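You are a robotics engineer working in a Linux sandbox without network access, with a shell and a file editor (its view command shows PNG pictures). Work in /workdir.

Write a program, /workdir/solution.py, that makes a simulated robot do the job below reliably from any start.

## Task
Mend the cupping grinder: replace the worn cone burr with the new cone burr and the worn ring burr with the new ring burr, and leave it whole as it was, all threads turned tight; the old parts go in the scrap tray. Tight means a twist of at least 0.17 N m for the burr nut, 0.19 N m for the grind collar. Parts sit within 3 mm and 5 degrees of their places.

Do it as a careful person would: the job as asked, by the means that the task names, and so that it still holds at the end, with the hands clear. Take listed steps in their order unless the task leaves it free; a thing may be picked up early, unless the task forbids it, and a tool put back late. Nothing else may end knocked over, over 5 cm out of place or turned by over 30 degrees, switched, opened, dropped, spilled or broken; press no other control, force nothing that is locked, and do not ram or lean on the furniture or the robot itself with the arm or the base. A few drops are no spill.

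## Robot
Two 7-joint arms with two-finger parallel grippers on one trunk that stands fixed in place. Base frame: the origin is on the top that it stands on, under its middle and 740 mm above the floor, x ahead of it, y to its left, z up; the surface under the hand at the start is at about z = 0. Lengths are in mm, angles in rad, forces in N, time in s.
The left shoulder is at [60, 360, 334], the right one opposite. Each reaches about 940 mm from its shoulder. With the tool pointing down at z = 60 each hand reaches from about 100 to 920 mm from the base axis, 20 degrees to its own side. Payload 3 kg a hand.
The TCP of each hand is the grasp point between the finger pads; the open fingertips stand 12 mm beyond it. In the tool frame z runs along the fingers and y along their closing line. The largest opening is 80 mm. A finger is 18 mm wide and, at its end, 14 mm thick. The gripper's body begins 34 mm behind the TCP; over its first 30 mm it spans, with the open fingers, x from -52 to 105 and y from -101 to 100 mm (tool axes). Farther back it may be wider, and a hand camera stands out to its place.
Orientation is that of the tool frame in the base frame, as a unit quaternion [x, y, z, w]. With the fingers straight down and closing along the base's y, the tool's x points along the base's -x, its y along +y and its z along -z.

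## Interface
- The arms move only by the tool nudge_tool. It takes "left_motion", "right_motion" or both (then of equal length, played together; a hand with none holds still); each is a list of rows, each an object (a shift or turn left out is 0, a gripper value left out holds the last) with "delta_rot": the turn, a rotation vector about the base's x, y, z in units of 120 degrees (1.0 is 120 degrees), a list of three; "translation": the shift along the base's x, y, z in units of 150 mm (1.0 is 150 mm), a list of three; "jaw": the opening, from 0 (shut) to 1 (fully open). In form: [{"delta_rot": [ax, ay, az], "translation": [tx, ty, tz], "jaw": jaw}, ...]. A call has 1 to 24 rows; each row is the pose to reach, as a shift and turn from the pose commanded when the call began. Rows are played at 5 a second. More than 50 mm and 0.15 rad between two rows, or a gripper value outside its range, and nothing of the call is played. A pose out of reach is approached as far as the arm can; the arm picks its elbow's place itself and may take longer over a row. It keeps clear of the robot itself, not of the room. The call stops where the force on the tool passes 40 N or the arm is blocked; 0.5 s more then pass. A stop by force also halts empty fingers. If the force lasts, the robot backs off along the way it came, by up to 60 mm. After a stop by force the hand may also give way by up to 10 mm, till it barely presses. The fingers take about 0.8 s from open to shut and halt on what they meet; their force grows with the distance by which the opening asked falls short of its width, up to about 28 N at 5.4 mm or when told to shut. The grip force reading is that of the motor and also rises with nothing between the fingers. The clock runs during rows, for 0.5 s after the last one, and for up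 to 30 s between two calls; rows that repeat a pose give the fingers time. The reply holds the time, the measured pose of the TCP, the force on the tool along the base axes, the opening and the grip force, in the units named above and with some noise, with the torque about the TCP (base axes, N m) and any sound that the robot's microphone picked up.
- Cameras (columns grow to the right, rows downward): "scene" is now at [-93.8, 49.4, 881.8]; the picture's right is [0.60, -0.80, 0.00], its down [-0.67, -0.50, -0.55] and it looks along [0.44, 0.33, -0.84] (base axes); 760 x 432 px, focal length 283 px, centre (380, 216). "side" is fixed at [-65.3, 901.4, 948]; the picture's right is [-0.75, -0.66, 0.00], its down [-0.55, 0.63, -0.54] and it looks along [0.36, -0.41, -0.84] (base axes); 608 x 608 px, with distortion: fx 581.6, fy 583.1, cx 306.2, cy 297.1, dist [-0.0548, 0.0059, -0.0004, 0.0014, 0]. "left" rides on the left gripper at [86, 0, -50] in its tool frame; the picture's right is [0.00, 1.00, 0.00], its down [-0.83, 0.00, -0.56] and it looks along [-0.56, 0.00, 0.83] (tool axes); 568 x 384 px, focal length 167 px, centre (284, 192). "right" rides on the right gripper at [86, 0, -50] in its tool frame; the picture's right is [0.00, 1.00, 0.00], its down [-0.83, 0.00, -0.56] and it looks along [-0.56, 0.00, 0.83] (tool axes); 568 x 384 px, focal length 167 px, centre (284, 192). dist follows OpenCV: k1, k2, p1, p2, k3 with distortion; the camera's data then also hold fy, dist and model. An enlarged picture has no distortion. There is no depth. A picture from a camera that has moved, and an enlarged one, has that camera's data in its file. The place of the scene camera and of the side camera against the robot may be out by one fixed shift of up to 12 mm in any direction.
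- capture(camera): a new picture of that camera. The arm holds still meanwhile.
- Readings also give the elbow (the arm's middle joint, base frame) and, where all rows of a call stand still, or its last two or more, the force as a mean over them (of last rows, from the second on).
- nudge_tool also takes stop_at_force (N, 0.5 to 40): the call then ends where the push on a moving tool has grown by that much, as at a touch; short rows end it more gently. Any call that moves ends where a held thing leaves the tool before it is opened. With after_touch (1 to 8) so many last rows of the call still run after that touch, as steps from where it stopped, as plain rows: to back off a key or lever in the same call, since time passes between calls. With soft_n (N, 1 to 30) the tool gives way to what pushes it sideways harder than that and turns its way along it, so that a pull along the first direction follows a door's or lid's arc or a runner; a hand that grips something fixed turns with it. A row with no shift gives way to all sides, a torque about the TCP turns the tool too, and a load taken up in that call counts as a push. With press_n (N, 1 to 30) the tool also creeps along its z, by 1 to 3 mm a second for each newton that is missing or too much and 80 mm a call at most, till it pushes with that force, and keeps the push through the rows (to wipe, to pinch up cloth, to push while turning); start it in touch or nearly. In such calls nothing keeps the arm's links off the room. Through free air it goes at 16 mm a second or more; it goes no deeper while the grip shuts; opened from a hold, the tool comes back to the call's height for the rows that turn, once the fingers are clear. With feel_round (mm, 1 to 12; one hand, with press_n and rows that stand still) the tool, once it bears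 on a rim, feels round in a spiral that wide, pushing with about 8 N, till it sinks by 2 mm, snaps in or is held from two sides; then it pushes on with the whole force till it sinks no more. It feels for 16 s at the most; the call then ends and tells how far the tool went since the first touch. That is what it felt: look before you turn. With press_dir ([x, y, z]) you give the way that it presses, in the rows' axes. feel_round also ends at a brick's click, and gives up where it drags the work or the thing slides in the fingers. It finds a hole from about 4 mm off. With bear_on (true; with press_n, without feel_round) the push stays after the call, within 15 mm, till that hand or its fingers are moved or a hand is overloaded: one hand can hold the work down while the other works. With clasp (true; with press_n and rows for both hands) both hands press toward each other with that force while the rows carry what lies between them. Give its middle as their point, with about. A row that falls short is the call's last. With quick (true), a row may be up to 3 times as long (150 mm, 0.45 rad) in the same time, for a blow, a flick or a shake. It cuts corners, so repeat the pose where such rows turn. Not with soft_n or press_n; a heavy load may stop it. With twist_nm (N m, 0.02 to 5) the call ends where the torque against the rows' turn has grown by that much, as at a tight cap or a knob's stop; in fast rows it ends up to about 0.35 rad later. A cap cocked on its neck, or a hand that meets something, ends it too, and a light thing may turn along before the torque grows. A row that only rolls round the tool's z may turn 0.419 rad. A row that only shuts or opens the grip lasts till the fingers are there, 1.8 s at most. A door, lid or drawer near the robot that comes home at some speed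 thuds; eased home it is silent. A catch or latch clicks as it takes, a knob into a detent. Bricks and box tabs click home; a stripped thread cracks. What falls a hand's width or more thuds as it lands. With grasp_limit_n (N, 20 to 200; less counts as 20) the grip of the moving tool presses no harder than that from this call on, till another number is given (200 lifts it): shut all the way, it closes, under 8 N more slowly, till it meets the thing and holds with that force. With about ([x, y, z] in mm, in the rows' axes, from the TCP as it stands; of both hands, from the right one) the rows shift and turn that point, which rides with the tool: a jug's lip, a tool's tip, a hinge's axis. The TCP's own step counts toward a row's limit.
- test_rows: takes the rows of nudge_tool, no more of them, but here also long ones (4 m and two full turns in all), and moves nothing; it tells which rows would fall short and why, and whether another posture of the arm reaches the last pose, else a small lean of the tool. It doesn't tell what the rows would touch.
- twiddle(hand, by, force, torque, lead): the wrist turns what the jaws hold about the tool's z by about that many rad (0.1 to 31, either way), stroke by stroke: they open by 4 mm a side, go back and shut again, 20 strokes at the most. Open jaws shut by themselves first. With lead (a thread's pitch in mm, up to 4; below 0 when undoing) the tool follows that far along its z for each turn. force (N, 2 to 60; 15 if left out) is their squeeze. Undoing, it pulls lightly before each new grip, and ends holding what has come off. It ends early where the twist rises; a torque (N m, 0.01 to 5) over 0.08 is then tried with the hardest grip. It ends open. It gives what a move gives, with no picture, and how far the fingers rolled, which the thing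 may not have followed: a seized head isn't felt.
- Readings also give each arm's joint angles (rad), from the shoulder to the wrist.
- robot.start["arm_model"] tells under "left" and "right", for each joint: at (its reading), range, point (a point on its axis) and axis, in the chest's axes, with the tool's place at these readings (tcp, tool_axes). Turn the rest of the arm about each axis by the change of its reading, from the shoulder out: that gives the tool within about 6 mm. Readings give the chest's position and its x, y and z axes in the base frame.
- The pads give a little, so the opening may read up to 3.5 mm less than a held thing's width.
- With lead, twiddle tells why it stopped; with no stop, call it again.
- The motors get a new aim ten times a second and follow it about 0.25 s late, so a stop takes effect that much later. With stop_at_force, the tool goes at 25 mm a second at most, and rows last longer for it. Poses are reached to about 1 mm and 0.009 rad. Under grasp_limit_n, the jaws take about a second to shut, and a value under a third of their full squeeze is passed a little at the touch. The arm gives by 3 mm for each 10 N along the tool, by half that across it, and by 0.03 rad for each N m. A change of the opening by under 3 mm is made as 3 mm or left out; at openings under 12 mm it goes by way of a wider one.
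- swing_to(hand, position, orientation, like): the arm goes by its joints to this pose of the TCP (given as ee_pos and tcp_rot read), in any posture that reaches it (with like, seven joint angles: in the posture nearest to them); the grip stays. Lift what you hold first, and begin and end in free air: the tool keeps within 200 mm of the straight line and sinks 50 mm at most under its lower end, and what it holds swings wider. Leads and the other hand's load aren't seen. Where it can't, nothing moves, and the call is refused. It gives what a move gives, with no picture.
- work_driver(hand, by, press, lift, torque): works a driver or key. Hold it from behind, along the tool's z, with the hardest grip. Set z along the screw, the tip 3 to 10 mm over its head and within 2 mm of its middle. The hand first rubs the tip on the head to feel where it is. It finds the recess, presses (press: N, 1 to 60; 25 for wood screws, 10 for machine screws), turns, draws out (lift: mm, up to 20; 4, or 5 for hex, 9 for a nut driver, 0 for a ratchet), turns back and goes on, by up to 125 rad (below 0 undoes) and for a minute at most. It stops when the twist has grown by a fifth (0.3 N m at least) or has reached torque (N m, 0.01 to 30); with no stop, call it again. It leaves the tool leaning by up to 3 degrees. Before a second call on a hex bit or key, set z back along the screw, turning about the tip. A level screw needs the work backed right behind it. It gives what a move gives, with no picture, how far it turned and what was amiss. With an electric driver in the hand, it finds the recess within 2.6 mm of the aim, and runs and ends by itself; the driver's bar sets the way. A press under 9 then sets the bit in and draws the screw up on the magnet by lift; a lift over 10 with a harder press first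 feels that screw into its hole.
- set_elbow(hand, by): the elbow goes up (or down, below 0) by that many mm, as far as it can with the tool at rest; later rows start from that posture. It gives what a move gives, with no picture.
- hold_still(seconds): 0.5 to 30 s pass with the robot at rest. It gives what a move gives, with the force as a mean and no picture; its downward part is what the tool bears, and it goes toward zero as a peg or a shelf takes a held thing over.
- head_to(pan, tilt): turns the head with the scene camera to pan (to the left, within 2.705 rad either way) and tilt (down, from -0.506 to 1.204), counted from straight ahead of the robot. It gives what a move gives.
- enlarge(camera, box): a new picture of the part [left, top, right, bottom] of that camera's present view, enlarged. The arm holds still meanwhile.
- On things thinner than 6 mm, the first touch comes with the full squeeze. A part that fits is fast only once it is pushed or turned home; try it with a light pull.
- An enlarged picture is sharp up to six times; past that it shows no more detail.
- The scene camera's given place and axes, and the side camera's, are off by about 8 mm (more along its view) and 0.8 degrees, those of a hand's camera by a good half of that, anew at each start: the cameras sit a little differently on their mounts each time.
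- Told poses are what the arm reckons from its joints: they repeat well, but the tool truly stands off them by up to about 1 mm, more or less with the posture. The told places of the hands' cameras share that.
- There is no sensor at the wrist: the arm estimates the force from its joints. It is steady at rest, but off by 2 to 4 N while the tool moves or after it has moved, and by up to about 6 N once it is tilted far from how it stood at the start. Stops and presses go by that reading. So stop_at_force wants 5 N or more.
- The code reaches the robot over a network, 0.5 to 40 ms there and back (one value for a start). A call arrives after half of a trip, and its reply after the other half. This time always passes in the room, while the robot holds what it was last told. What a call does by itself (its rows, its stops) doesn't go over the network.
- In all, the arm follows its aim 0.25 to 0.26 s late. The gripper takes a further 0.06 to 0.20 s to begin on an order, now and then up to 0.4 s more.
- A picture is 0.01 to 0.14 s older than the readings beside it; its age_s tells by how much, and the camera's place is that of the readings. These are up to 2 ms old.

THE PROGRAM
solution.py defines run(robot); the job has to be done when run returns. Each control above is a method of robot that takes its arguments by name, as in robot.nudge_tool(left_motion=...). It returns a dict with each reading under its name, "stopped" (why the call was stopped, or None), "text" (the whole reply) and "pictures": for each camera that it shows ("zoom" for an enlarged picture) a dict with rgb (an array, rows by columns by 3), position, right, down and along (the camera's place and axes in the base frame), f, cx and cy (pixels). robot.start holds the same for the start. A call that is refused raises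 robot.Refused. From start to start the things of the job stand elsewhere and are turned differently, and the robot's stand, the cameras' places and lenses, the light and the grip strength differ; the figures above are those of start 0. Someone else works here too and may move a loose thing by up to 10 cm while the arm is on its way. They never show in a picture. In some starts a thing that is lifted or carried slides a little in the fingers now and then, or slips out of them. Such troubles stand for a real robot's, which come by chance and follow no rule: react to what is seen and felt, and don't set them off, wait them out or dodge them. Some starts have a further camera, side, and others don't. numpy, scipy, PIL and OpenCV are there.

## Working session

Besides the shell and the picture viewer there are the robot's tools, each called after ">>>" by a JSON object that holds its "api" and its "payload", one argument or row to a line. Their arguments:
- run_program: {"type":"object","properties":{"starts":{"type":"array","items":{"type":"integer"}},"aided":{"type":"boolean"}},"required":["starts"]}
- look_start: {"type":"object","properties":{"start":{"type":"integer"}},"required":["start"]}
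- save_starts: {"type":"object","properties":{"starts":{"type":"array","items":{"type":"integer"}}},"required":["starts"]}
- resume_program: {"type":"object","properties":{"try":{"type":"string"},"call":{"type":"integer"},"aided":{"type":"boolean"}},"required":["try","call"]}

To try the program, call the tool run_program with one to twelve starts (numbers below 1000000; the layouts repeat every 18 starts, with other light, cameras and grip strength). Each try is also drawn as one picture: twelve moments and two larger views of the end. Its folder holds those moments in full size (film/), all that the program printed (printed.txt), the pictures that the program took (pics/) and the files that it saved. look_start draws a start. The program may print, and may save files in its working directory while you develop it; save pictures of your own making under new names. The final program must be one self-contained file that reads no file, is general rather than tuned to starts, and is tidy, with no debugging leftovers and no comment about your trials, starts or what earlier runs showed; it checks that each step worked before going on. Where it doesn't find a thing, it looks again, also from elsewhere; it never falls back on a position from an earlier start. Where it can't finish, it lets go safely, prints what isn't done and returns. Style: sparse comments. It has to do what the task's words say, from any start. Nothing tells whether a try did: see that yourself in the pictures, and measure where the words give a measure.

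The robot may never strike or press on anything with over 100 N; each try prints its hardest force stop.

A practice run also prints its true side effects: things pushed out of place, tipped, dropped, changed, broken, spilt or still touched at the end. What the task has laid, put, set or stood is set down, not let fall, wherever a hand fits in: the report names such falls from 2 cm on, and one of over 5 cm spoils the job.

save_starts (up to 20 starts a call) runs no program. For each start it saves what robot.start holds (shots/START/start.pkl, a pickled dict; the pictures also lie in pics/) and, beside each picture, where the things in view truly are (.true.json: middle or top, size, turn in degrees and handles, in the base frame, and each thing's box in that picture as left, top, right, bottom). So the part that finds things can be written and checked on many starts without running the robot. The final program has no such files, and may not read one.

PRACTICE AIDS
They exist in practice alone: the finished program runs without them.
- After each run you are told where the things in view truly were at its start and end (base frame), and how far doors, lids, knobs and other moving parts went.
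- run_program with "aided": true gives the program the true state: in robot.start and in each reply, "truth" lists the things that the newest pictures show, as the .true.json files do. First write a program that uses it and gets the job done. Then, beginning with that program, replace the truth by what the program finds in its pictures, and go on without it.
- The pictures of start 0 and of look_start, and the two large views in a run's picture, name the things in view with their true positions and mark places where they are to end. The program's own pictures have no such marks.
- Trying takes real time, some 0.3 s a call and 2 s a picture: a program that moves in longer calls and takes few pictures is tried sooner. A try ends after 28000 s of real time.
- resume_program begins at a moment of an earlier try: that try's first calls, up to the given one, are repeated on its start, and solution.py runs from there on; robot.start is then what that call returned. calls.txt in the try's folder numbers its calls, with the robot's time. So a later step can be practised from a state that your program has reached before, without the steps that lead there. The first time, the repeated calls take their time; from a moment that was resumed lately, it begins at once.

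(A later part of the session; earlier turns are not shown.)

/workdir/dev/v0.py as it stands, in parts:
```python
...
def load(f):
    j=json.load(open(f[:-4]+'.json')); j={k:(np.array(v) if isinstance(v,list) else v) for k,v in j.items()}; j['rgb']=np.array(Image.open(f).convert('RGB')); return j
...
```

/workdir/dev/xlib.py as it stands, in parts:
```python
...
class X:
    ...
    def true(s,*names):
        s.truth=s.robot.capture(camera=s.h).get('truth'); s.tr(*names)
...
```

```bash
cd /workdir; cat src/c_vision.py
```

```text
# ---------------------------------------------------------------- vision

class View:
    """A picture with its camera; hand is (position, frame, opening) if fingers show in it."""

    def __init__(self, picture, mount=np.zeros(6), hand=None):
        self.image = cv2.GaussianBlur(picture["rgb"].astype(np.float32), (0, 0), 1.0)
        self.f, self.centre = picture["f"], np.array([picture["cx"], picture["cy"]]) - 0.5
        self.size = np.array(self.image.shape[1::-1])
        axes = np.column_stack([picture[key] for key in ("right", "down", "along")])
        self.told = np.array(picture["position"], float), Rotation.from_matrix(axes).as_matrix()
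        self.hand = hand
        self.remount(mount)

    def remount(self, mount):
        position, axes = self.told
        self.eye = position + axes @ mount[:3]
        self.axes = axes @ Rotation.from_rotvec(mount[3:]).as_matrix()

    def project(self, points):
        local = (points - self.eye) @ self.axes
        return local[..., :2] / np.maximum(local[..., 2:], 1.0) * self.f + self.centre

    def scale(self, point):
        return self.f / max((point - self.eye) @ self.axes[:, 2], 1.0)

    def shows(self, points, border=2):
        pixel = self.project(points)
        return ((pixel > border) & (pixel < self.size - 1 - border)).all(-1)

    def colours(self, pixel):
        grid = np.clip(pixel, -9, 9999).astype(np.float32).reshape(len(pixel), -1, 2)
        found = cv2.remap(self.image, grid, None, cv2.INTER_LINEAR, borderValue=(np.nan,) * 3)
        return found.reshape(pixel.shape[:-1] + (3,))

    def from_above(self, middle, half, step):
        """The picture laid onto the level plane through middle, and the point of each pixel."""
        x, y = (np.arange(-h, h + step, step) for h in np.broadcast_to(half, 2))
        points = middle + np.stack(np.meshgrid(x, y, [0.0], indexing="ij"), -1)[:, :, 0]
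        return self.colours(self.project(points)), points

    def behind_fingers(self, points):
        if self.hand is None:
            return np.zeros(len(points), bool)
        position, rot, opening = self.hand
        start, eye = (points - position) @ rot, (self.eye - position) @ rot
        ray = start[:, None] + np.linspace(0, 0.6, 40)[:, None] * (eye - start)[:, None]
        x, y, z = abs(ray[..., 0]), abs(ray[..., 1]) - opening / 2, ray[..., 2]
        pad = (x < 10) & (z < 13) & (z > -7) & (y > -0.6) & (y < 16)
        stem = (x < 12) & (z <= -7) & (y > 4) & (y < 27)
        return (pad | stem | ((x < 22) & (z < -33))).any(1)

    def edges(self, points, tangents, reach):
        """The edge next to each point, within reach pixels: its pixel, normal and whether it is clear."""
        pixel = self.project(points)
        along = unit(self.project(points + 0.05 * tangents) - pixel)
        normal = along[:, ::-1] * [1, -1]
        steps = np.arange(-np.ceil(reach) - 2, np.ceil(reach) + 2.1, 0.5)
        line = pixel[:, None] + steps[:, None] * normal[:, None]
        strip = sum(self.colours(line + k * along[:, None]) for k in (-2, 0, 2)) / 3
        slope = np.nan_to_num(norm(strip[:, 2:] - strip[:, :-2]))
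        left, mid, right = slope[:, :-2], slope[:, 1:-1], slope[:, 2:]
        offset = steps[2:-2] + 0.25 * (right - left) / np.maximum(2 * mid - left - right, 1e-6)
        floor = np.clip(2.5 * np.percentile(slope, 25), 1.2, 3.0)
        merit = ((mid >= left) & (mid > right) & (mid > floor)) * np.sqrt(mid) * np.exp(-(steps[2:-2] / reach) ** 2)
        best = np.arange(len(points)), merit.argmax(1)
        clear = merit[best] > 0
        return pixel + (offset[best] * clear)[:, None] * normal, normal, clear


def visible(view, part, pose, points, tangents):
    """Those of the part's own points that the camera sees, in the base frame."""
    frame = pose.frame
    eye = (view.eye - pose.foot) @ frame
    steps = np.geomspace(0.8, 2 * part.radius + part.height, 70)
    free = ~part.contains(points[:, None] + steps[:, None] * unit(eye - points)[:, None]).any(1)
    points, tangents = points[free] @ frame.T + pose.foot, tangents[free] @ frame.T
    keep = view.shows(points, 4) & ~view.behind_fingers(points)
    return points[keep], tangents[keep]


def outline(view, part, pose):
    """Points and tangents along the part's rims and flanks."""
    points, tangents = [], []
    for radius, height in part.rims:
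        round_ = np.linspace(0, TURN, int(28 + 2 * radius), endpoint=False)
        points.append(radius * heading(round_) + height * UP)
        tangents.append(heading(round_ + np.pi / 2))
    eye = (view.eye - pose.foot) @ pose.frame
    for (r0, z0), (r1, z1) in zip(part.profile, part.profile[1:]):
        cosine = (r0 + (r1 - r0) * (eye[2] - z0) / max(z1 - z0, 1e-6)) / max(norm(eye[:2]), 1e-6)
        if z1 - z0 > 5 and abs(cosine) < 0.95:
            share = np.linspace(0.1, 0.9, int(4 + (z1 - z0) / 2))[:, None]
            for out in heading(np.arctan2(eye[1], eye[0]) + np.array([1, -1]) * np.arccos(cosine)):
                low, high = r0 * out + z0 * UP, r1 * out + z1 * UP
                points.append(low + share * (high - low))
                tangents.append(np.tile(unit(high - low), (len(share), 1)))
    return visible(view, part, pose, np.concatenate(points), np.concatenate(tangents))


def support(view, points, tangents):
    """The share of the points that lie on an edge."""
    if len(points) < 8:
        return 0.0
    slack = max(1.0, 0.3 * view.scale(points[0]))
    pixel, _, clear = view.edges(points, tangents, slack)
    return float(np.mean(clear * np.exp(-(norm(pixel - view.project(points)) / slack) ** 2)))


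def fit(view, part, pose, play):
    """Draw the outline onto the edges; play is the doubt in x, y, z and tilt. Gives pose and support."""
    doubt = np.maximum(np.array([*play, play[3], 0.0]), 1e-4)
    gone = np.zeros(6)
    for reach in (1.6, 1.0, 0.6, 0.4):
        points, tangents = outline(view, part, pose)
        if len(points) < 20:
            return pose, 0.0
        middle = pose.foot + part.face * pose.axis
        reach = max(reach * view.scale(middle), 1.5)
        target, normal, clear = view.edges(points, tangents, reach)
        pixel = view.project(points)
        miss = dot(target - pixel, normal)
        moves = [*np.eye(3), *(np.cross(axis, points - middle) for axis in np.eye(3))]
        slope = np.column_stack([dot(view.project(points + 1e-3 * move) - pixel, normal) * 1e3 for move in moves])
        step = np.zeros(6)
        for spread in (1.0, 0.5, 0.25):
            weight = clear / (1 + ((miss - slope @ step) / (spread * reach)) ** 2) / 10
            step = np.linalg.solve(slope.T * weight @ slope + np.diag(doubt ** -2), slope.T * weight @ miss - gone / doubt ** 2)
        gone += step
        rot = Rotation.from_rotvec(step[3:]).as_matrix()
        pose = pose.moved(rot, middle + step[:3] - rot @ middle)
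    return pose, support(view, *outline(view, part, pose))


def faces(view, part, foot, half, count):
    """Places round foot where the circles of the upright part's face show best."""
    middle = foot + part.face * UP
    step = float(np.clip(1.2 / view.scale(middle), 0.4, 1.5))
    picture, points = view.from_above(middle, np.add(half, part.radius + 2), step)
    picture = np.sqrt(picture + 8)
    slope = cv2.Sobel(picture, cv2.CV_32F, 0, 1) + 1j * cv2.Sobel(picture, cv2.CV_32F, 1, 0)
    edge = np.nan_to_num((slope ** 2).sum(-1))
    edge /= abs(edge) + 2.0
    ticks = np.arange(-int(part.radius / step) - 2, int(part.radius / step) + 3) * step
    round_ = ticks[:, None] + 1j * ticks
    rings = sum(np.exp(-((abs(round_) - r) / step) ** 2) / r ** 0.5 for r, z in part.rims if z == part.face)
    kernel = rings * np.exp(2j * np.angle(round_)) / rings.sum()
    merit = sum(cv2.filter2D(np.float32(side(edge)), -1, np.float32(side(kernel)), borderType=cv2.BORDER_CONSTANT)
                for side in (np.real, np.imag))
    peaks = (merit >= cv2.dilate(merit, np.ones((7, 7)))) & (merit > 0.12) & (abs(points - middle)[..., :2] <= half).all(-1)
    order = np.argsort(-merit[peaks])[:count]
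    return points[peaks][order] - part.face * UP


def colour_of(view, part, pose):
    """The kind of colour of the part's face, judged against what lies round the part."""
    round_ = heading(np.linspace(0, TURN, 48)) @ pose.frame.T
    face = pose.foot + part.face * pose.axis + (part.rims[0][0] + part.rims[1][0]) / 2 * round_
    ground = np.concatenate([pose.foot + (part.radius + gap) * round_ for gap in (15, 30)])
    face, ground = (view.colours(view.project(points)) for points in (face, ground))
    if np.isnan(face).all() or np.isnan(ground).all():
        return None
    red, green, blue = (np.nanmedian(face, 0) + 4) / (np.nanmedian(ground, 0) + 4)
    if red > 2.0 * blue and green > 1.5 * blue:
        return "brass"
    if red > 1.25 * blue:
        return "amber" if part is HOPPER else "rust"
    return "black" if green < 0.62 else "steel"


def find_upright(view, part, foot, half, check_colour=True, least=0.42):
    """The best match of the upright part within half of foot, or None."""
    found = [fit(view, part, Pose(place), (2, 2, 0, 0)) for place in faces(view, part, foot, half, 6)]
    for pose, merit in sorted(found, key=lambda match: -match[1]):
        if merit > least and (not check_colour or colour_of(view, part, pose) == part.colour):
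            return pose
    return None


def find_lugs(view, part, pose):
    """The pose with the ring's lugs turned to where they show, and how clearly they do."""
    corners = np.array([(21.5, -3.5, 11), (25, -3.5, 11), (25, 3.5, 11), (21.5, 3.5, 11),
                        (25, -3.5, 5), (25, 3.5, 5), (25, 0, 2)], float)
    start, end = corners[[0, 1, 2, 1, 2, 4, 5]], corners[[1, 2, 3, 4, 5, 6, 6]]
    points = np.concatenate([start + share * (end - start) for share in (0.25, 0.5, 0.75)])
    tangents = np.tile(unit(end - start), (3, 1))
    points, tangents = (np.concatenate([v, v * [-1, -1, 1]]) for v in (points, tangents))
    turned = [Pose(pose.foot, pose.axis, pose.frame @ heading(a)) for a in np.radians(np.arange(180))]
    seen = [visible(view, part, each, points, tangents) for each in turned]
    merit = np.array([support(view, *each) * len(each[0]) for each in seen])
    merit = (merit + (np.roll(merit, 1) + np.roll(merit, -1)) / 2) / 2
    best = int(merit.argmax())
    return turned[best], merit[best] / (np.roll(merit, -best)[8:-7].max() + 1)


def redness(picture):
    red, green, blue = np.moveaxis(np.nan_to_num(picture) + 10, -1, 0)
    return red ** 2 / (green * blue) * np.minimum(blue / green, 1) ** 2


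def find_slots(view, axis):
    """The line of the red marks on the grinder's shoulder, which point at the slots."""
    picture, points = view.from_above(at_height(axis, 117), 42, 0.4)
    offset = (points - axis)[..., :2] @ [1, 1j]
    red = redness(picture)
    ring = (abs(offset) > 25) & (abs(offset) < 40) & ~np.isnan(picture[..., 0])
    marks = offset[ring & (red > 2.5 * np.median(red[ring]))]
    line = (marks ** 2).sum()
    if len(marks) < 60 or abs(line) < 0.9 * (abs(marks) ** 2).sum():
        return None
    return heading(np.angle(line) / 2)


def find_tray(view, near, half):
    """The middle of the red tray and the direction of its long side, or None."""
    step = 1.5
    picture, points = view.from_above(at_height(near, 0.7 * TRAY_RIM), half, step)
    red = redness(picture)
    mask = cv2.morphologyEx(np.uint8(red > 2.2 * np.percentile(red, 25)), cv2.MORPH_CLOSE, np.ones((5, 5)))
    for contour in cv2.findContours(mask, cv2.RETR_EXTERNAL, cv2.CHAIN_APPROX_NONE)[0]:
        middle, sides, angle = cv2.minAreaRect(np.float32(points[contour[:, 0, 1], contour[:, 0, 0], :2]))
        filled = cv2.contourArea(contour) * step ** 2 / TRAY_SIZE.prod()
        if abs(np.sort(sides)[::-1] - TRAY_SIZE - 5).max() < 14 and filled > 0.7:
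            return at_height(middle, 0), heading(np.radians(angle + 90 * (sides[1] > sides[0])))
    return None


def solve_mount(views, part, pose):
    """How the hand camera truly sits, from several views of one part; also the part's pose."""
    seen = [fit(view, part, first, (3, 3, 4, 0))[0] for view, first in views]
    state, doubt = np.zeros(8), np.array([3, 3, 3, 0.007, 0.007, 0.007, 30, 30])
    for _ in range(2):
        pairs = []
        for (view, _), each in zip(views, seen):
            points, tangents = outline(view, part, each)
            pixel, normal, clear = view.edges(points, tangents, 2.5)
            pairs.append((view, points[clear] - each.foot, pixel[clear], normal[clear]))

        def misses(x):
            out = [x / doubt]
            for view, points, pixel, normal in pairs:
                view.remount(x[:6])
                out.append(dot(view.project(points + pose.foot + at_height(x[6:], 0)) - pixel, normal))
            return np.concatenate(out)

        state = least_squares(misses, state, x_scale=doubt, loss="soft_l1").x
        error = np.median(abs(misses(state)))
        found = Pose(pose.foot + at_height(state[6:], 0))
        seen = [fit(view, part, found, (1, 1, 1, 0))[0] for view, _ in views]
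    return state[:6], found, error
```

```bash
cd /workdir; cat src/d_kin.py; cat dev/xlib.py; cat dev/t_v1.py; cat dev/v0.py; cat dev/mk.sh dev/pp.sh
```

```text
# ---------------------------------------------------------------- arm model

def two_turns(w1, w2, u, v, sign):
    """Angles a, b with spin(w1, a) spin(w2, b) u = v for square axes; NaN where there are none."""
    a, b = dot(v, w1), dot(u, w2)
    rest = dot(u, u) - a * a - b * b
    mid = np.outer(a, w1) + np.outer(b, w2) + np.outer(sign * np.sqrt(np.where(rest < 0, np.nan, rest)), np.cross(w1, w2))
    return angle_about(w1, mid, v), angle_about(w2, u, mid)


# Balls (x, y, z, radius) that cover the hand and its drive, in the tool frame.
HAND = np.array([(0, y, z, 24) for y in (-80, -48, -16, 16, 48, 80) for z in (-55, -90)]
                + [(-36, 0, -63, 22), (93, 0, -66, 23), (55, 0, -90, 15), (0, 68, -130, 25), (0, -68, -130, 25),
                   (0, 0, -135, 45), (0, 0, -190, 45), (0, 0, -245, 46)], float)
NEAR, LINKS = 7, 15     # counts of balls up to the elbow and up to the wrist


class Chain:
    def __init__(self, model, chest):
        self.rest = np.array(model["at"], float)
        self.low, self.high = np.array(model["range"], float).T
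        self.points = np.array(model["point"], float) + chest
        self.axes = unit(np.array(model["axis"], float))
        self.tcp = np.array(model["tcp"], float) + chest
        self.tool = Rotation.from_matrix(np.transpose(model["tool_axes"])).as_matrix()
        self.shoulder = self.points[0]

    def forward(self, q):
        """Joint points, joint axes, TCP and tool frame for an array of postures."""
        q = np.atleast_2d(q)
        rot, shift = np.tile(np.eye(3), (len(q), 1, 1)), np.zeros((len(q), 3))
        points, axes = [], []
        for point, axis, angle in zip(self.points, self.axes, (q - self.rest).T):
            points.append(rot @ point + shift)
            axes.append(rot @ axis)
            rot = rot @ spin(axis, angle)
            shift = points[-1] - rot @ point
        return np.array(points), np.array(axes), rot @ self.tcp + shift, rot @ self.tool

    def inverse(self, position, rot, samples=120):
        """Postures that reach the pose, sampled along the last joint."""
        axes, points = self.axes, self.points
        whole = rot @ self.tool.T
        d7 = np.linspace(self.low[6], self.high[6], samples) - self.rest[6]
        upto6 = whole @ spin(axes[6], -d7)
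        reach = position + whole @ (points[6] - self.tcp) + upto6 @ (points[5] - points[6]) - points[0]
        lower, upper = points[5] - points[3], points[0] - points[3]
        cosine = (lower @ lower + upper @ upper - dot(reach, reach)) / (2 * norm(lower) * norm(upper))
        bend = angle_about(axes[3], lower, upper)
        d4 = bend - np.sign(bend) * np.arccos(np.clip(cosine, -1, 1))
        elbow = spin(axes[3], d4)
        found = []
        for wrist_side in (1, -1):
            d5, d6 = two_turns(axes[4], axes[5], -np.einsum("ni,nij->nj", reach, upto6), upper @ elbow - lower, wrist_side)
            good = np.isfinite(d5) & (abs(cosine) < 1)
            d5, d6 = np.nan_to_num([d5, d6])
            upto3 = upto6 @ (elbow @ spin(axes[4], d5) @ spin(axes[5], d6)).transpose(0, 2, 1)
            for shoulder_side in (1, -1):
                d1, d2 = np.nan_to_num(two_turns(axes[0], axes[1], axes[2], upto3 @ axes[2], shoulder_side))
                third = (spin(axes[0], d1) @ spin(axes[1], d2)).transpose(0, 2, 1) @ upto3
                d3 = angle_about(axes[2], axes[3], third @ axes[3])
                found.append(np.column_stack([d1, d2, d3, d4, d5, d6, d7])[good] + self.rest)
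        middle = (self.low + self.high) / 2
        q = wrap(np.concatenate(found) - middle) + middle
        return q[self.margin(q) > 0.025]

    def margin(self, q):
        return np.minimum(q - self.low, self.high - q).min(-1)

    def nearest(self, position, rot, like):
        q = self.inverse(position, rot, 240)
        return q[(norm(q - like) + 4 * np.maximum(0.15 - self.margin(q), 0)).argmin()] if len(q) else None

    def strain(self, q):
        """How awkward postures are: joints near their ends, the elbow out to the side."""
        points = self.forward(q)[0] - self.shoulder
        aside = abs(dot(points[3], unit(np.cross(points[4], UP))))
        return 6 * np.maximum(0.4 - self.margin(q), 0) + (aside / 250) ** 2 + np.maximum(150 - points[3][:, 2], 0) / 100

    def balls(self, q, extra=np.zeros((0, 4))):
        """Centres (postures x balls x 3) and radii of balls that cover the arm."""
        points, axes, tcp, rot = self.forward(q)
        shoulder, elbow, wrist = points[0], points[3], points[4]
        fore = axes[4] * dot(elbow - wrist, axes[4])[:, None]
        links = ([(shoulder + side * 72 * axes[1], 58) for side in (1, -1)]
                 + [(shoulder + share * (points[2] - shoulder), 60) for share in (0.3, 0.55, 0.8)]
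                 + [(elbow + side * 55 * axes[3], 60) for side in (1, -1)]
                 + [(wrist + share * fore, 58) for share in (0.85, 0.65, 0.5)]
                 + [(wrist + share * fore + 78 * axes[5], 50) for share in (0.4, 0.2, 0.0)]
                 + [(wrist, 52), ((wrist + points[6]) / 2 - 45 * rot[..., 2], 48)])
        tool = np.concatenate([HAND, extra])
        centres = np.concatenate([np.stack([c for c, _ in links], 1), tcp[:, None] + tool[:, :3] @ rot.transpose(0, 2, 1)], 1)
        return centres, np.concatenate([[r for _, r in links], tool[:, 3]])


def solid(middle, half=(0, 0, 0), rot=np.eye(3), disc=0.0, ball=0.0):
    """An obstacle: a box, widened by a disc in its own plane and then by a ball."""
    return np.concatenate([middle, half, np.ravel(rot), [disc, ball]])


def column(place, radius, top, bottom=0.0):
    return solid(at_height(place, (top + bottom) / 2), (0, 0, (top - bottom) / 2), disc=radius)


def distances(points, solids):
    """From each point to the nearest solid."""
    least = np.full(points.shape[:-1], np.inf)
    for each in solids:
        out = np.maximum(abs((points - each[:3]) @ each[6:15].reshape(3, 3)) - each[3:6], 0)
        flat = np.maximum(np.hypot(out[..., 0], out[..., 1]) - each[15], 0)
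        least = np.minimum(least, np.hypot(flat, out[..., 2]) - each[16])
    return least


import numpy as np, pickle
from scipy.spatial.transform import Rotation as Rot
np.set_printoptions(precision=2, suppress=True, linewidth=160)
DOWN=np.diag([-1.,1,-1])
def down(yaw): return Rot.from_euler('z',yaw).as_matrix()@DOWN
def proj(p,X):
    d=np.array(X,float)-p['position']
    z=d@p['along']
    return p['cx']+p['f']*(d@p['right'])/z, p['cy']+p['f']*(d@p['down'])/z
class X:
    def __init__(s,robot,h='left'):
        s.robot=robot; s.h=h; s.r=robot.hold_still(seconds=0.5); s.log=[]
    def pos(s): return np.array(s.r[s.h+'_ee_pos'],float)
    def rot(s): return Rot.from_quat(s.r[s.h+'_tcp_rot']).as_matrix()
    def show(s,tag=''):
        r=s.r;h=s.h
        extra=[l for l in r['text'].split('\n') if not l.startswith(('left_','right_','chest','head pan','time','left joints','right joints','stopped in','stops so far'))]
        print(f"{tag} t={r['time']} p={r[h+'_ee_pos']} rv={np.degrees(Rot.from_matrix(s.rot()@DOWN.T).as_rotvec())} F={r[h+'_contact_force']} T={r[h+'_torque']} o={r[h+'_opening']} g={r[h+'_grip_force']} q7={r[h+'_joint angles'][6]} stop={(r['stopped'] or '')[:70]} {extra}")
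    def go(s,p=None,R=None,jaw=None,step=45,hold=0,tag=None,**kw):
        p0,R0=s.pos(),s.rot()
        d=np.zeros(3) if p is None else np.array(p,float)-p0
        rv=np.zeros(3) if R is None else Rot.from_matrix(R@R0.T).as_rotvec()
        n=max(1,int(np.ceil(max(np.linalg.norm(d)/step,np.linalg.norm(rv)/0.14))))
        k=int(np.ceil(n/(24-hold))); m=int(np.ceil(n/k))
        for j in range(k):
            rows=[dict(translation=list(d/k*min(i+1,m)/m/150),delta_rot=list(rv/k*min(i+1,m)/m/np.radians(120))) for i in range(m+hold)]
            if jaw is not None:
                for x in rows: x['jaw']=jaw/80
            s.r=s.robot.nudge_tool(**{s.h+'_motion':rows},**kw)
            if s.r['stopped']: break
        if tag: s.show(tag)
        return s.r
    def to(s,p,R,tag=None,**kw):
        s.go(p,R,**kw); s.go(p,R,tag=tag,hold=1)
    def jaw(s,w,tag=None,**kw):
        s.r=s.robot.nudge_tool(**{s.h+'_motion':[dict(jaw=w/80)]*2},**kw)
        if tag: s.show(tag)
    def zoom(s,P,rad,cam=None,full=False):
        cam=cam or s.h
        c=s.robot.capture(camera=cam); p=c['pictures'][cam]
        u,v=proj(p,P); z=(np.array(P)-p['position'])@p['along']; a=max(rad*p['f']/z,p['rgb'].shape[0]/12); b=a*p['rgb'].shape[1]/p['rgb'].shape[0]
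        H,W=p['rgb'].shape[:2]; a=min(a,H/2); b=min(b,W/2); u=np.clip(u,b,W-b); v=np.clip(v,a,H-a)
        r=s.robot.enlarge(camera=cam,box=[max(0,u-b),max(0,v-a),min(W,u+b),min(H,v+a)])
        s.truth=r.get('truth') or c.get('truth')
        return r['pictures']['zoom']
    def tr(s,*names):
        for t in s.truth or []:
            if any(n in t['name'] for n in names): print('   ',t['name'],t['centre'],t['size'],t['yaw'],t['tilt'],t['foot_top_z'])
    def roll(s,ang,dz=0.,jaw=None,step=0.41,hold=0,tag=None,fix=None,**kw):
        n=int(np.ceil(abs(ang)/step)); a=-s.rot()[:,2]
        d=np.array([0,0,dz]); e=np.zeros(3)
        if fix is not None: e[:2]=(np.array(fix)-s.pos())[:2]
        rows=[dict(translation=list((e+d*min(i+1,n)/n)/150),delta_rot=[0,0,ang*min(i+1,n)/n/np.radians(120)]) for i in range(n+hold)]
        s.r=s.robot.nudge_tool(**{s.h+'_motion':rows},**kw)
        if tag: s.show(tag)
    def q7(s): return s.r[s.h+'_joint angles'][6]
    def rel(s,d,n=1,hold=0,tag=None,**kw):
        rows=[dict(translation=list(np.array(d)*min(i+1,n)/n/150)) for i in range(n+hold)]
        s.r=s.robot.nudge_tool(**{s.h+'_motion':rows},**kw)
        if tag: s.show(tag)
    def true(s,*names):
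        s.truth=s.robot.capture(camera=s.h).get('truth'); s.tr(*names)
    def unscrew(s,G,z,pitch,w,name):
        for k in range(8):
            s.roll(-3.3-s.q7()); s.go([G[0],G[1],z]); s.go([G[0],G[1],z],tag='ready')
            s.jaw(0,tag='grip')
            a=1.75-s.q7(); s.roll(a,dz=pitch*a/6.283,tag='turned'); z+=pitch*a/6.283
            z0=s.pos()[2]; s.rel([0,0,4],n=2,hold=2,tag='pull'); s.true(name)
            if s.pos()[2]-z0>2.8: return
            s.rel([0,0,-4]); s.jaw(w+10)
    def get(s,name):
        s.truth=s.robot.capture(camera=s.h).get('truth')
        return [t for t in s.truth if t['name']==name][0]
    def yaw(s): return Rot.from_matrix(s.rot()@DOWN.T).as_rotvec()[2]
    def screw(s,G,z,pitch,w,name,n,tw=0.3):
        for k in range(n):
            if k:
                s.jaw(w+10); s.roll(1.9-s.q7(),fix=G); s.go([G[0],G[1],z]); s.jaw(0)
            a=-3.4-s.q7(); s.roll(a,dz=pitch*a/6.283-(1.2 if k else 0),twist_nm=tw,tag='turned'); z+=pitch*a/6.283
            s.true(name)
            if s.r['stopped']: return

    def seat(s,G,name,zseat,pitch,w):
        z=s.pos()[2]; first=True
        for k in range(9):
            if not first or s.q7()<0:
                s.jaw(w+10); s.roll(1.9-s.q7(),fix=G); s.go([G[0],G[1],z]); s.jaw(0)
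            first=False
            while s.q7()>-2.8:
                t=s.get(name); left=t['centre'][2]-zseat
                a=max(-3.3-s.q7(),-(left-0.5)/pitch*6.283) if left>0.6 else -0.4
                y0=t['yaw']; 
                if left>0.6: s.roll(a,dz=pitch*a/6.283-0.3)
                else: s.roll(a,step=0.1,dz=pitch*a/6.283,twist_nm=0.5)
                t=s.get(name); r=s.r
                turned=(t['yaw']-y0-np.degrees(a)+180)%360-180
                print(f"a={a:.2f} lag={turned:.0f} yaw={t['yaw']} z={t['centre'][2]} tcp={s.pos()[2]} F={r['left_contact_force']} T={r['left_torque']} {(r['stopped'] or '')[:60]}",[l for l in r['text'].split('\n') if 'heard' in l])
                z=s.pos()[2]
                if left<0.6 and (r['stopped'] or turned>15): break
            else: continue
            break
        for i in range(5):
            s.roll(-0.06,hold=1); t=s.get(name); print('step',round(np.degrees(s.yaw()),1),t['yaw'],s.r['left_torque'],s.r['left_opening'],[l for l in s.r['text'].split('\n') if 'heard' in l])
from core import *
from v0 import load
import time
R='/workdir/runs/'; m=np.load('m7.npy')*[1,1,1,.01,.01,.01]
def V(f): return View(load(R+f),m)
for f,part,foot in [('003_start7/pics/005_zoom.png',NEW_RING,(371,287,0)),('003_start7/pics/010_zoom.png',NEW_RING,(371,287,0)),('003_start7/pics/014_zoom.png',NEW_CONE,(353,357,0)),('003_start7/pics/021_zoom.png',LID,(356,100,231)),('003_start7/pics/039_zoom.png',LID,(199,0,0)),('003_start7/pics/044_zoom.png',HOPPER,(356,100,154)),('004_start7/pics/080_zoom.png',COLLAR,(356,100,123)),('004_start7/pics/080_zoom.png',NUT,(356,100,151)),('007_start7/pics/138_zoom.png',COLLAR,(313,-120,0)),('007_start7/pics/144_zoom.png',WORN_RING,(356,100,129)),('008_start7/pics/262_zoom.png',NUT,(401,221,0)),('008_start7/pics/267_zoom.png',WORN_CONE,(356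,100,129)),('008_start7/pics/281_zoom.png',WORN_CONE,(219,-180,4))]:
    v=V(f); t=time.time(); foot=np.array(foot,float)
    c=[fit(v,part,Pose(p),(2,2,0,0)) for p in faces(v,part,foot,15,6)]
    p,s=max(c,key=lambda x:x[1]); p2,s2=fit(v,part,p,(2,2,2,.05))
    print(part.name,p.foot-foot,np.round([x[1] for x in c],2),colour_of(v,part,p),p2.foot-foot,round(np.degrees(p2.tilt),1),round(s2,2),'%.2fs'%(time.time()-t),end=' ')
    if part.lugs: q,k=find_lugs(v,part,p); print(np.degrees(np.arctan2(q.lug[1],q.lug[0])),k,end=' ')
    if foot[2]>100: print(find_slots(v,foot*[1,1,0]),end='')
    print()
import numpy as np, cv2, json, glob
from PIL import Image
from scipy.optimize import least_squares
from scipy.spatial.transform import Rotation as Rot
np.set_printoptions(precision=2, suppress=True, linewidth=160)
def load(f):
    j=json.load(open(f[:-4]+'.json')); j={k:(np.array(v) if isinstance(v,list) else v) for k,v in j.items()}; j['rgb']=np.array(Image.open(f).convert('RGB')); return j
def cam(p,m):
    R=np.array([p['right'],p['down'],p['along']]).T; R=Rot.from_matrix(R).as_matrix()
    return p['position']+R@m[:3], R@Rot.from_rotvec(m[3:6]/100).as_matrix()
def pr(p,m,X):
    c,R=cam(p,m); d=(X-c)@R; return d[...,:2]/d[...,2:]*p['f']+[p['cx']-.5,p['cy']-.5]
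def circ(c,r,z,a): return np.stack([c[0]+r*np.cos(a),c[1]+r*np.sin(a),z+0*a],-1)
def edges(p,m,c,r,z,k):
    a=np.linspace(0,2*np.pi,120,endpoint=False); u=pr(p,m,circ(c,r,z,a)); t=pr(p,m,circ(c,r,z,a+.01))-u; n=t[:,::-1]*[1,-1]; n/=np.linalg.norm(n,axis=1)[:,None]
    s=np.arange(-k,k+.1,.5); P=(u[:,None]+s[None,:,None]*n[:,None]).astype(np.float32)
    im=cv2.GaussianBlur(p['rgb'].astype(np.float32),(0,0),1); v=cv2.remap(im,P[...,0],P[...,1],cv2.INTER_LINEAR,borderValue=(np.nan,)*3)
    g=np.nan_to_num(np.linalg.norm(np.gradient(v,axis=1),axis=2)); i=g.argmax(1); ok=(g.max(1)>2.0)&(i>0)&(i<len(s)-1)
    return a[ok],P[np.arange(120),i][ok],n[ok]
#!/bin/bash
cd /workdir/dev; cat "$@" > /workdir/solution.py; python3 -m py_compile /workdir/solution.py
#!/bin/bash
d=$(ls -d /workdir/runs/* | tail -1); echo $d; tail -1 $d/calls.txt
sed 's/stop= \[\]//; s/\.0\b//g; s/stopped in row/row/; s/(left hand): //' $d/printed.txt | tr -s ' ' | cut -c1-${1:-190}
```

View /workdir/start0/pics/000_scene.png

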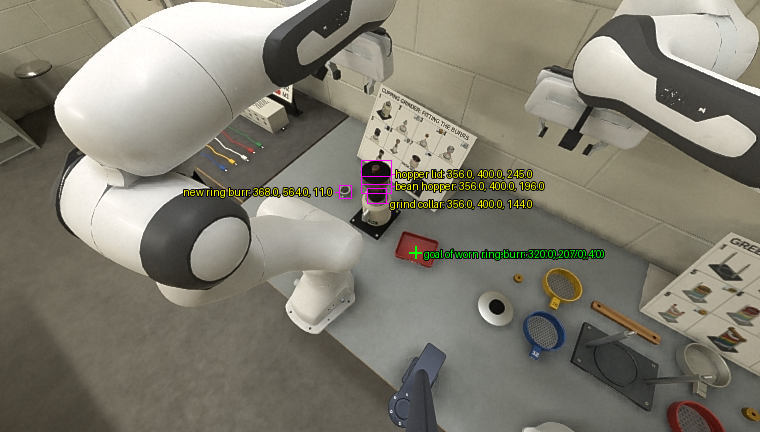

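```bash
cd /workdir; ls runs/003_start7 runs/003_start7/pics | head -80; cat shots/7/pics/000_scene.true.json | python3 -c "
import json,sys
d=json.load(sys.stdin)
print(type(d))
for t in (d if isinstance(d,list) else d['things']): print(t)
" | cut -c1-330
```

```text
runs/003_start7:
calls.txt
film
film.png
pics
printed.txt
solution.py

runs/003_start7/pics:
000_left.json
000_left.png
000_right.json
000_right.png
000_scene.json
000_scene.png
000_side.json
000_side.png
004_left.json
004_left.png
005_zoom.json
005_zoom.png
009_left.json
009_left.png
010_zoom.json
010_zoom.png
013_left.json
013_left.png
014_zoom.json
014_zoom.png
020_left.json
020_left.png
021_zoom.json
021_zoom.png
027_left.json
027_left.png
028_zoom.json
028_zoom.png
038_left.json
038_left.png
039_zoom.json
039_zoom.png
043_left.json
043_left.png
044_zoom.json
044_zoom.png
045_side.json
045_side.png
046_zoom.json
046_zoom.png
<class 'dict'>
{'name': 'new cone burr', 'centre': [353.0, 357.0, 11.0], 'size': [28.0, 28.0, 22.0], 'yaw': -109.0, 'tilt': 0, 'foot_top_z': [0.0, 22.0], 'box': [255, 202, 266, 214]}
{'name': 'new ring burr', 'centre': [371.0, 287.0, 11.0], 'size': [50.0, 43.0, 22.0], 'yaw': 148.0, 'tilt': 0, 'foot_top_z': [0.0, 22.0], 'box': [277, 194, 295, 212]}
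{'name': 'bean hopper', 'centre': [356.0, 100.0, 196.0], 'size': [88.0, 88.0, 84.0], 'yaw': -90.0, 'tilt': 0, 'foot_top_z': [154.0, 238.0], 'box': [329, 167, 370, 190]}
{'name': 'hopper lid', 'centre': [356.0, 100.0, 245.0], 'size': [92.0, 92.0, 28.0], 'yaw': -90.0, 'tilt': 0, 'foot_top_z': [231.0, 259.0], 'box': [327, 145, 370, 181]}
{'name': 'grind collar', 'centre': [356.0, 100.0, 144.0], 'size': [58.0, 58.0, 41.0], 'yaw': -90.0, 'tilt': 0, 'foot_top_z': [123.0, 164.0], 'box': [339, 184, 364, 201]}
{'name': 'scrap tray', 'top': [219.0, -216.0, 4.0], 'size': [124.0, 94.0], 'yaw': -93.0}
{'name': 'grinder leaflet', 'centre': [582.0, 185.0, 133.0], 'size': [420.0, 193.0, 265.0], 'yaw': -95.0, 'tilt': 0, 'foot_top_z': [0.0, 265.0], 'box': [243, 50, 413, 181]}
```

```bash
cd /workdir; R=runs; python3 dev/mont.py 3 0.9 $R/003_start7/pics/005_zoom.png $R/003_start7/pics/010_zoom.png $R/003_start7/pics/014_zoom.png $R/003_start7/pics/021_zoom.png $R/003_start7/pics/044_zoom.png $R/004_start7/pics/080_zoom.png $R/007_start7/pics/144_zoom.png $R/008_start7/pics/267_zoom.png $R/008_start7/pics/281_zoom.png; cat dev/mont.py; cat dev/e7.py | head -60
```

```text
import sys,glob,numpy as np
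from PIL import Image,ImageDraw
def mont(files,cols=3,out='/workdir/pics/m.png',scale=1.0):
    ims=[Image.open(f).convert('RGB') for f in files]
    w,h=[int(x*scale) for x in ims[0].size]
    rows=(len(ims)+cols-1)//cols
    M=Image.new('RGB',(w*cols,h*rows))
    for i,(im,f) in enumerate(zip(ims,files)):
        im=im.copy(); k=min(w/im.size[0],h/im.size[1]); im=im.resize((int(im.size[0]*k),int(im.size[1]*k)),Image.LANCZOS); ImageDraw.Draw(im).text((3,3),f.split('/')[-1],fill=(255,255,0)); M.paste(im,(i%cols*w,i//cols*h))
    M.save(out)
if __name__=='__main__':
    mont(sys.argv[3:],int(sys.argv[1]),scale=float(sys.argv[2]))
import time
def run(robot):
    t0=time.time(); s=robot.start
    ch={h:Chain(s['arm_model'][h],np.array(s['chest position'])) for h in('left','right')}
    G=np.array([t for t in s['truth'] if t['name']=='grind collar'][0]['centre'])*[1,1,0]
    def swing(x,q,show=False):
        _,_,p,R=ch[x.h].forward(q); t=x.r['time']; q0=np.array(x.r[x.h+'_joint angles'])
        try: x.r=robot.swing_to(hand=x.h,position=list(p[0]),orientation=list(Rot.from_matrix(R[0]).as_quat()),like=list(q))
        except robot.Refused as e: print('refused',e); return
        if show: print('dq',q-q0,'dt %.1f'%(x.r['time']-t),'err',np.array(x.r[x.h+'_joint angles'])-q,x.pos()-p[0],x.r['stopped'])
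    def best(h,p,R):
        c=ch[h]; q=c.inverse(np.array(p,float),R); return q[np.argmin(abs(q[:,4])+abs(q[:,2]))]
    r=X(robot,'right'); x=X(robot)
    q=best('left',[300,200,400],down(0)); swing(x,q)
    Rr=Rot.from_euler('x',np.radians(90)).as_matrix()@down(np.pi/2); Rr=Rot.from_euler('x',np.radians(-34)).as_matrix()@Rr
    c=ch['right']; qs=c.inverse(np.array([300,-230,490.]),Rr); swing(r,qs[np.argmin(abs(qs-c.q0).sum(1))])
    for y in (0,np.pi/2):
        swing(x,best('left',[300,200,400],down(y)),y>0); p=r.zoom(x.pos()+[0,0,130],190); print(p['position'],p['along'],p['f'],p['cx'],p['cy'])
    print(robot.head_to(pan=0.3,tilt=1.1).keys())
    print(robot.test_rows(left_motion=[dict(translation=[0,0,-2.])]))
    print('real',t0%1000,time.time()%1000)
```

View /workdir/pics/m.png

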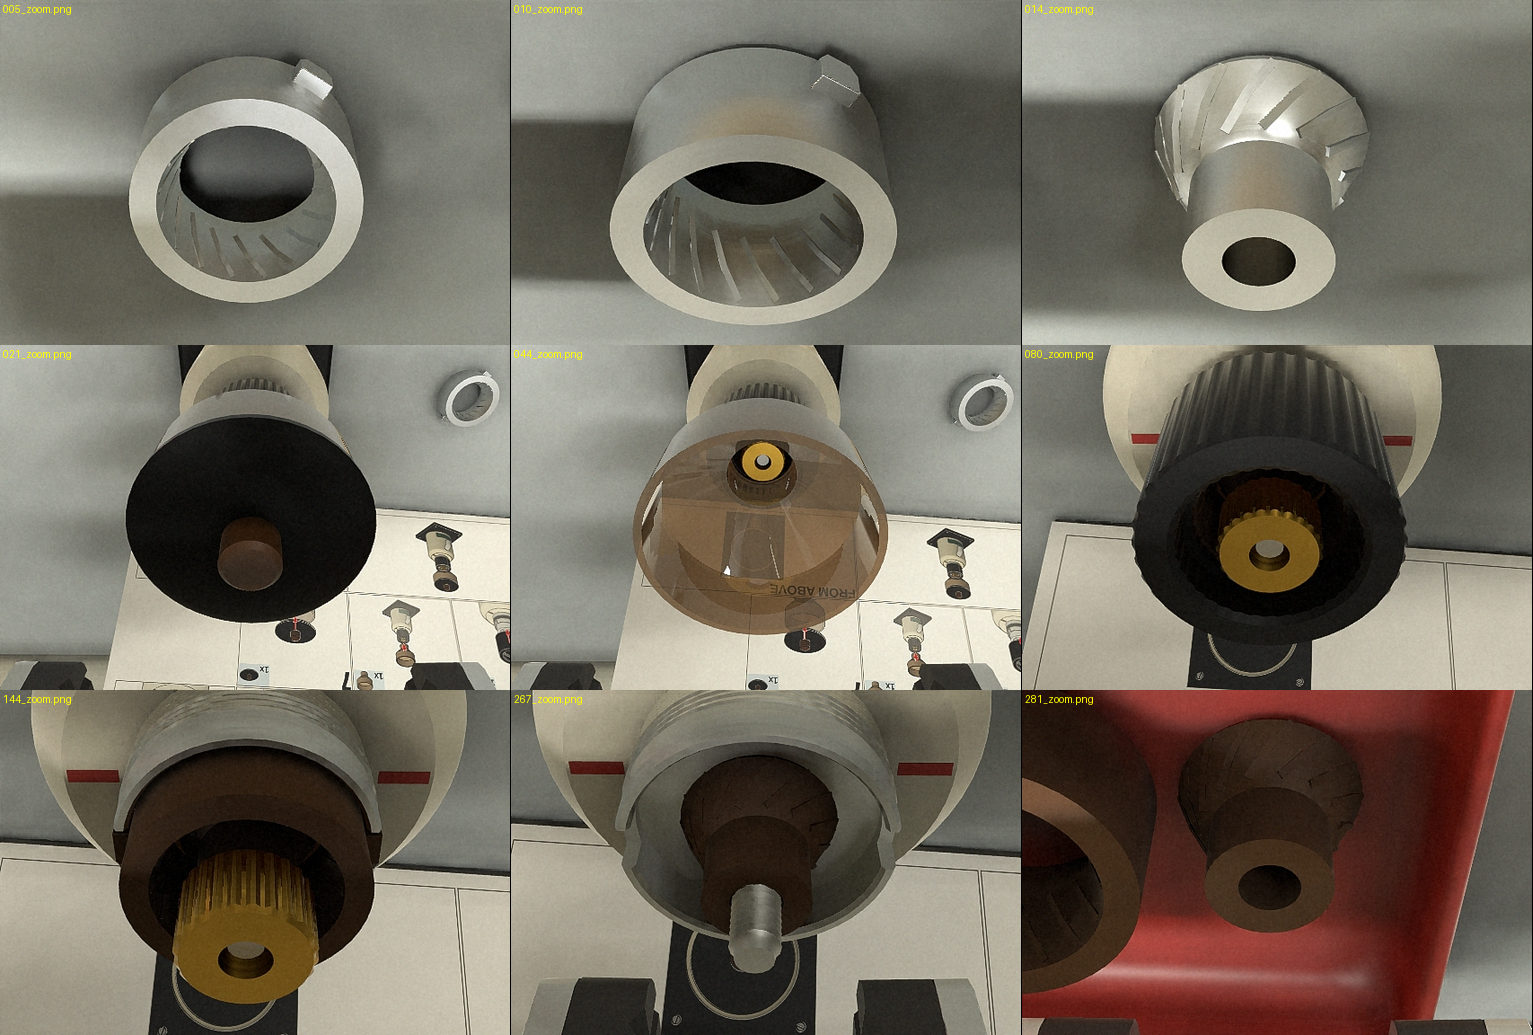

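```bash
cd /workdir; cat > dev/t_facts.py <<'E'
import json,glob,pickle,numpy as np
for s in range(18):
    T={}
    for f in glob.glob(f'/workdir/shots/{s}/pics/*.true.json'):
        for t in json.load(open(f))['things']: T[t['name']]=t
    st=pickle.load(open(f'/workdir/shots/{s}/start.pkl','rb'))
    G=np.array(T['hopper lid']['centre']); L=T['grinder leaflet']
    print(s,G,T['hopper lid']['foot_top_z'],T['hopper lid']['yaw'],'leaf',np.array(L['centre'])-G*[1,1,0],L['yaw'],L['size'],'tray',T['scrap tray']['yaw'],st['head pan, tilt'],list(st['pictures']),st['chest position'], [k for k in T if k not in ('hopper lid','grinder leaflet','scrap tray','bean hopper','grind collar','new cone burr','new ring burr')])
print(st.keys()); print({k:v for k,v in st['pictures']['left'].items() if k!='rgb'}); print(st['arm_model']['left']['range'],st['arm_model']['right']['range'])
E
python3 dev/t_facts.py; grep -n "step\|a=" runs/010_start7/printed.txt | tail -32 | cut -c1-200
```

```text
1:a=-5.10 lag=-2 yaw=45.0 z=163.0 tcp=170.3 F=[-4.0, 0.2, -1.4] T=[0.09, 0.35, 0.11]  []
2:a=-5.00 lag=2 yaw=120.0 z=162.0 tcp=169.6 F=[-4.6, 2.1, 0.4] T=[-0.05, 0.24, 0.16]  []
3:a=-5.01 lag=-1 yaw=-168.0 z=161.0 tcp=168.5 F=[-5.6, -1.0, 0.0] T=[0.12, 0.22, 0.04]  []
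4:a=-5.01 lag=0 yaw=-95.0 z=160.0 tcp=167.4 F=[-4.1, -1.1, -0.1] T=[0.13, 0.41, 0.1]  []
5:a=-5.03 lag=0 yaw=-23.0 z=159.0 tcp=166.5 F=[-7.8, -0.4, 0.6] T=[-0.08, 0.39, 0.04]  []
6:a=-2.51 lag=-1 yaw=-168.0 z=158.0 tcp=166.6 F=[-3.8, -4.1, -1.2] T=[0.38, 0.38, -0.06]  []
7:a=-0.40 lag=-0 yaw=169.0 z=158.0 tcp=166.3 F=[-2.8, -1.1, -3.0] T=[0.01, 0.43, -0.01]  []
8:a=-0.40 lag=-0 yaw=146.0 z=158.0 tcp=166.2 F=[-3.7, -1.0, -1.2] T=[0.07, 0.26, 0.0]  []
9:a=-0.40 lag=2 yaw=125.0 z=158.0 tcp=166.1 F=[-5.7, 0.4, 1.4] T=[-0.11, 0.12, 0.29]  []
10:a=-0.40 lag=19 yaw=121.0 z=158.0 tcp=166.2 F=[-0.2, -3.6, -1.4] T=[0.03, 0.26, 0.48]  []
11:step 177.1 119.0 [0.16, 0.25, 0.57] 21.8 []
12:step 173.9 118.0 [0.31, 0.1, 0.5] 21.8 []
13:step 170.0 117.0 [0.18, 0.16, 0.56] 22.1 []
14:step 166.6 117.0 [0.26, 0.12, 0.43] 22.1 []
15:step 163.3 117.0 [0.16, 0.19, 0.42] 22.1 []
24:a=-0.40 lag=23 yaw=89.0 z=21.0 tcp=177.1 F=[1.0, -2.2, 0.5] T=[0.09, 0.44, 0.22]  []
25:step -21.8 89.0 [0.15, 0.4, 0.24] 0.0 []
26:step -25.4 89.0 [0.11, 0.49, 0.24] 0.0 []
27:step -29.0 89.0 [0.13, 0.37, 0.17] 0.0 []
28:step -32.2 89.0 [0.14, 0.35, 0.16] 0.0 []
29:step -35.9 89.0 [0.14, 0.16, 0.21] 0.0 []Traceback (most recent call last):
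  File "/workdir/dev/t_facts.py", line 7, in <module>
    G=np.array(T['hopper lid']['centre']); L=T['grinder leaflet']
                                             ~^^^^^^^^^^^^^^^^^^^
KeyError: 'grinder leaflet'
```

```bash
cd /workdir; sed -i "s/G=np.array(T\['hopper lid'\]\['centre'\]); L=T\['grinder leaflet'\]/G=np.array(T['hopper lid']['centre']); L=T.get('grinder leaflet',dict(centre=[0,0,0],yaw=None,size=None))/" dev/t_facts.py; python3 dev/t_facts.py
```

```text
0 [356. 400. 245.] [231.0, 259.0] -90.0 leaf [-356. -400.    0.] None None tray -73.0 [0.642, 0.99] ['scene', 'right', 'left', 'side'] [0.0, -0.1, 334.0] []
1 [306.  50. 245.] [231.0, 259.0] -90.0 leaf [216. 103. 133.] -100.0 [420.0, 193.0, 265.0] tray -59.0 [-0.033, 1.117] ['scene', 'right', 'left', 'side'] [0.1, 0.1, 334.0] []
2 [306.  50. 245.] [231.0, 259.0] -90.0 leaf [-306.  -50.    0.] None None tray -93.0 [0.524, 1.086] ['scene', 'right', 'left', 'side'] [0.0, 0.0, 333.9] []
3 [306.  50. 245.] [231.0, 259.0] -90.0 leaf [178.  86. 133.] -85.0 [420.0, 193.0, 265.0] tray -109.0 [-0.105, 1.157] ['scene', 'right', 'left', 'side'] [-0.2, 0.1, 334.0] []
4 [356. 100. 245.] [231.0, 259.0] -90.0 leaf [-356. -100.    0.] None None tray -114.0 [-0.068, 1.061] ['scene', 'right', 'left', 'side'] [-0.1, -0.0, 334.1] []
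5 [356. 100. 245.] [231.0, 259.0] -90.0 leaf [242.  69. 133.] -87.0 [420.0, 193.0, 265.0] tray -64.0 [0.127, 1.086] ['scene', 'right', 'left', 'side'] [0.0, 0.1, 334.1] []
6 [356.   0. 245.] [231.0, 259.0] -90.0 leaf [230.  26. 133.] -97.0 [420.0, 193.0, 265.0] tray -69.0 [0.094, 1.131] ['scene', 'right', 'left', 'side'] [-0.2, 0.0, 334.1] []
7 [356. 100. 245.] [231.0, 259.0] -90.0 leaf [226.  85. 133.] -95.0 [420.0, 193.0, 265.0] tray -93.0 [0.059, 1.094] ['scene', 'right', 'left', 'side'] [-0.1, -0.0, 334.1] []
8 [306.  50. 245.] [231.0, 259.0] -90.0 leaf [ 202. -124.  133.] -81.0 [420.0, 193.0, 265.0] tray -124.0 [-0.197, 1.093] ['scene', 'right', 'left', 'side'] [0.1, 0.0, 334.1] []
9 [356.   0. 245.] [231.0, 259.0] -90.0 leaf [223. -66. 133.] -85.0 [420.0, 193.0, 265.0] tray -91.0 [0.108, 1.075] ['scene', 'right', 'left', 'side'] [0.1, 0.0, 334.0] []
10 [356.   0. 245.] [231.0, 259.0] -90.0 leaf [223.  53. 133.] -79.0 [420.0, 193.0, 265.0] tray -67.0 [-0.021, 1.077] ['scene', 'right', 'left', 'side'] [0.0, 0.1, 334.2] []
11 [356. 200. 245.] [231.0, 259.0] -90.0 leaf [244. -79. 133.] -92.0 [420.0, 193.0, 265.0] tray -92.0 [0.379, 1.037] ['scene', 'right', 'left', 'side'] [0.1, -0.0, 334.1] []
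12 [356.   0. 245.] [231.0, 259.0] -90.0 leaf [-356.    0.    0.] None None tray -128.0 [-0.281, 1.155] ['scene', 'right', 'left', 'side'] [-0.1, 0.1, 334.0] []
13 [256.  50. 245.] [231.0, 259.0] -90.0 leaf [188. -10. 133.] -87.0 [420.0, 193.0, 265.0] tray -63.0 [-0.138, 1.222] ['scene', 'right', 'left', 'side'] [-0.0, -0.0, 334.1] []
14 [356.  50. 245.] [231.0, 259.0] -90.0 leaf [228. -92. 133.] -93.0 [420.0, 193.0, 265.0] tray -53.0 [-0.089, 1.07] ['scene', 'right', 'left', 'side'] [0.0, 0.1, 334.1] []
15 [356. 100. 245.] [231.0, 259.0] -90.0 leaf [ 231. -120.  133.] -94.0 [420.0, 193.0, 265.0] tray -98.0 [0.382, 1.114] ['scene', 'right', 'left', 'side'] [0.2, 0.1, 334.2] []
16 [306. 350. 245.] [231.0, 259.0] -90.0 leaf [206. -94. 133.] -99.0 [420.0, 193.0, 265.0] tray -101.0 [0.997, 1.007] ['scene', 'right', 'left', 'side'] [-0.1, -0.1, 333.9] []
17 [306. 150. 245.] [231.0, 259.0] -90.0 leaf [228. -71. 133.] -106.0 [420.0, 193.0, 265.0] tray -111.0 [0.211, 1.126] ['scene', 'right', 'left', 'side'] [0.0, -0.2, 334.1] []
dict_keys(['stopped', 'text', 'time', 'left_ee_pos', 'left_tcp_rot', 'left_contact_force', 'left_torque', 'left_opening', 'left_grip_force', 'left_joint angles', 'left_elbow', 'right_ee_pos', 'right_tcp_rot', 'right_contact_force', 'right_torque', 'right_opening', 'right_grip_force', 'right_joint angles', 'right_elbow', 'chest position', 'chest axes', 'head pan, tilt', 'pictures', 'arm_model'])
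{'position': array([353.6, 437. , 496.5]), 'right': array([-1.2e-03,  1.0e+00, -7.0e-04]), 'down': array([0.8267, 0.0014, 0.5627]), 'along': array([ 0.5627,  0.    , -0.8267]), 'f': 167.1, 'cx': 284.0, 'cy': 192.0, 'age_s': 0.028}
[[-2.86234, 2.86234], [-1.72788, 1.72788], [-2.86234, 2.86234], [0.10472, 3.03687], [-2.86234, 2.86234], [-0.57596, 3.12414], [-3.64774, 2.07694]] [[-2.86234, 2.86234], [-1.72788, 1.72788], [-2.86234, 2.86234], [0.10472, 3.03687], [-2.86234, 2.86234], [-0.57596, 3.12414], [-3.64774, 2.07694]]
```

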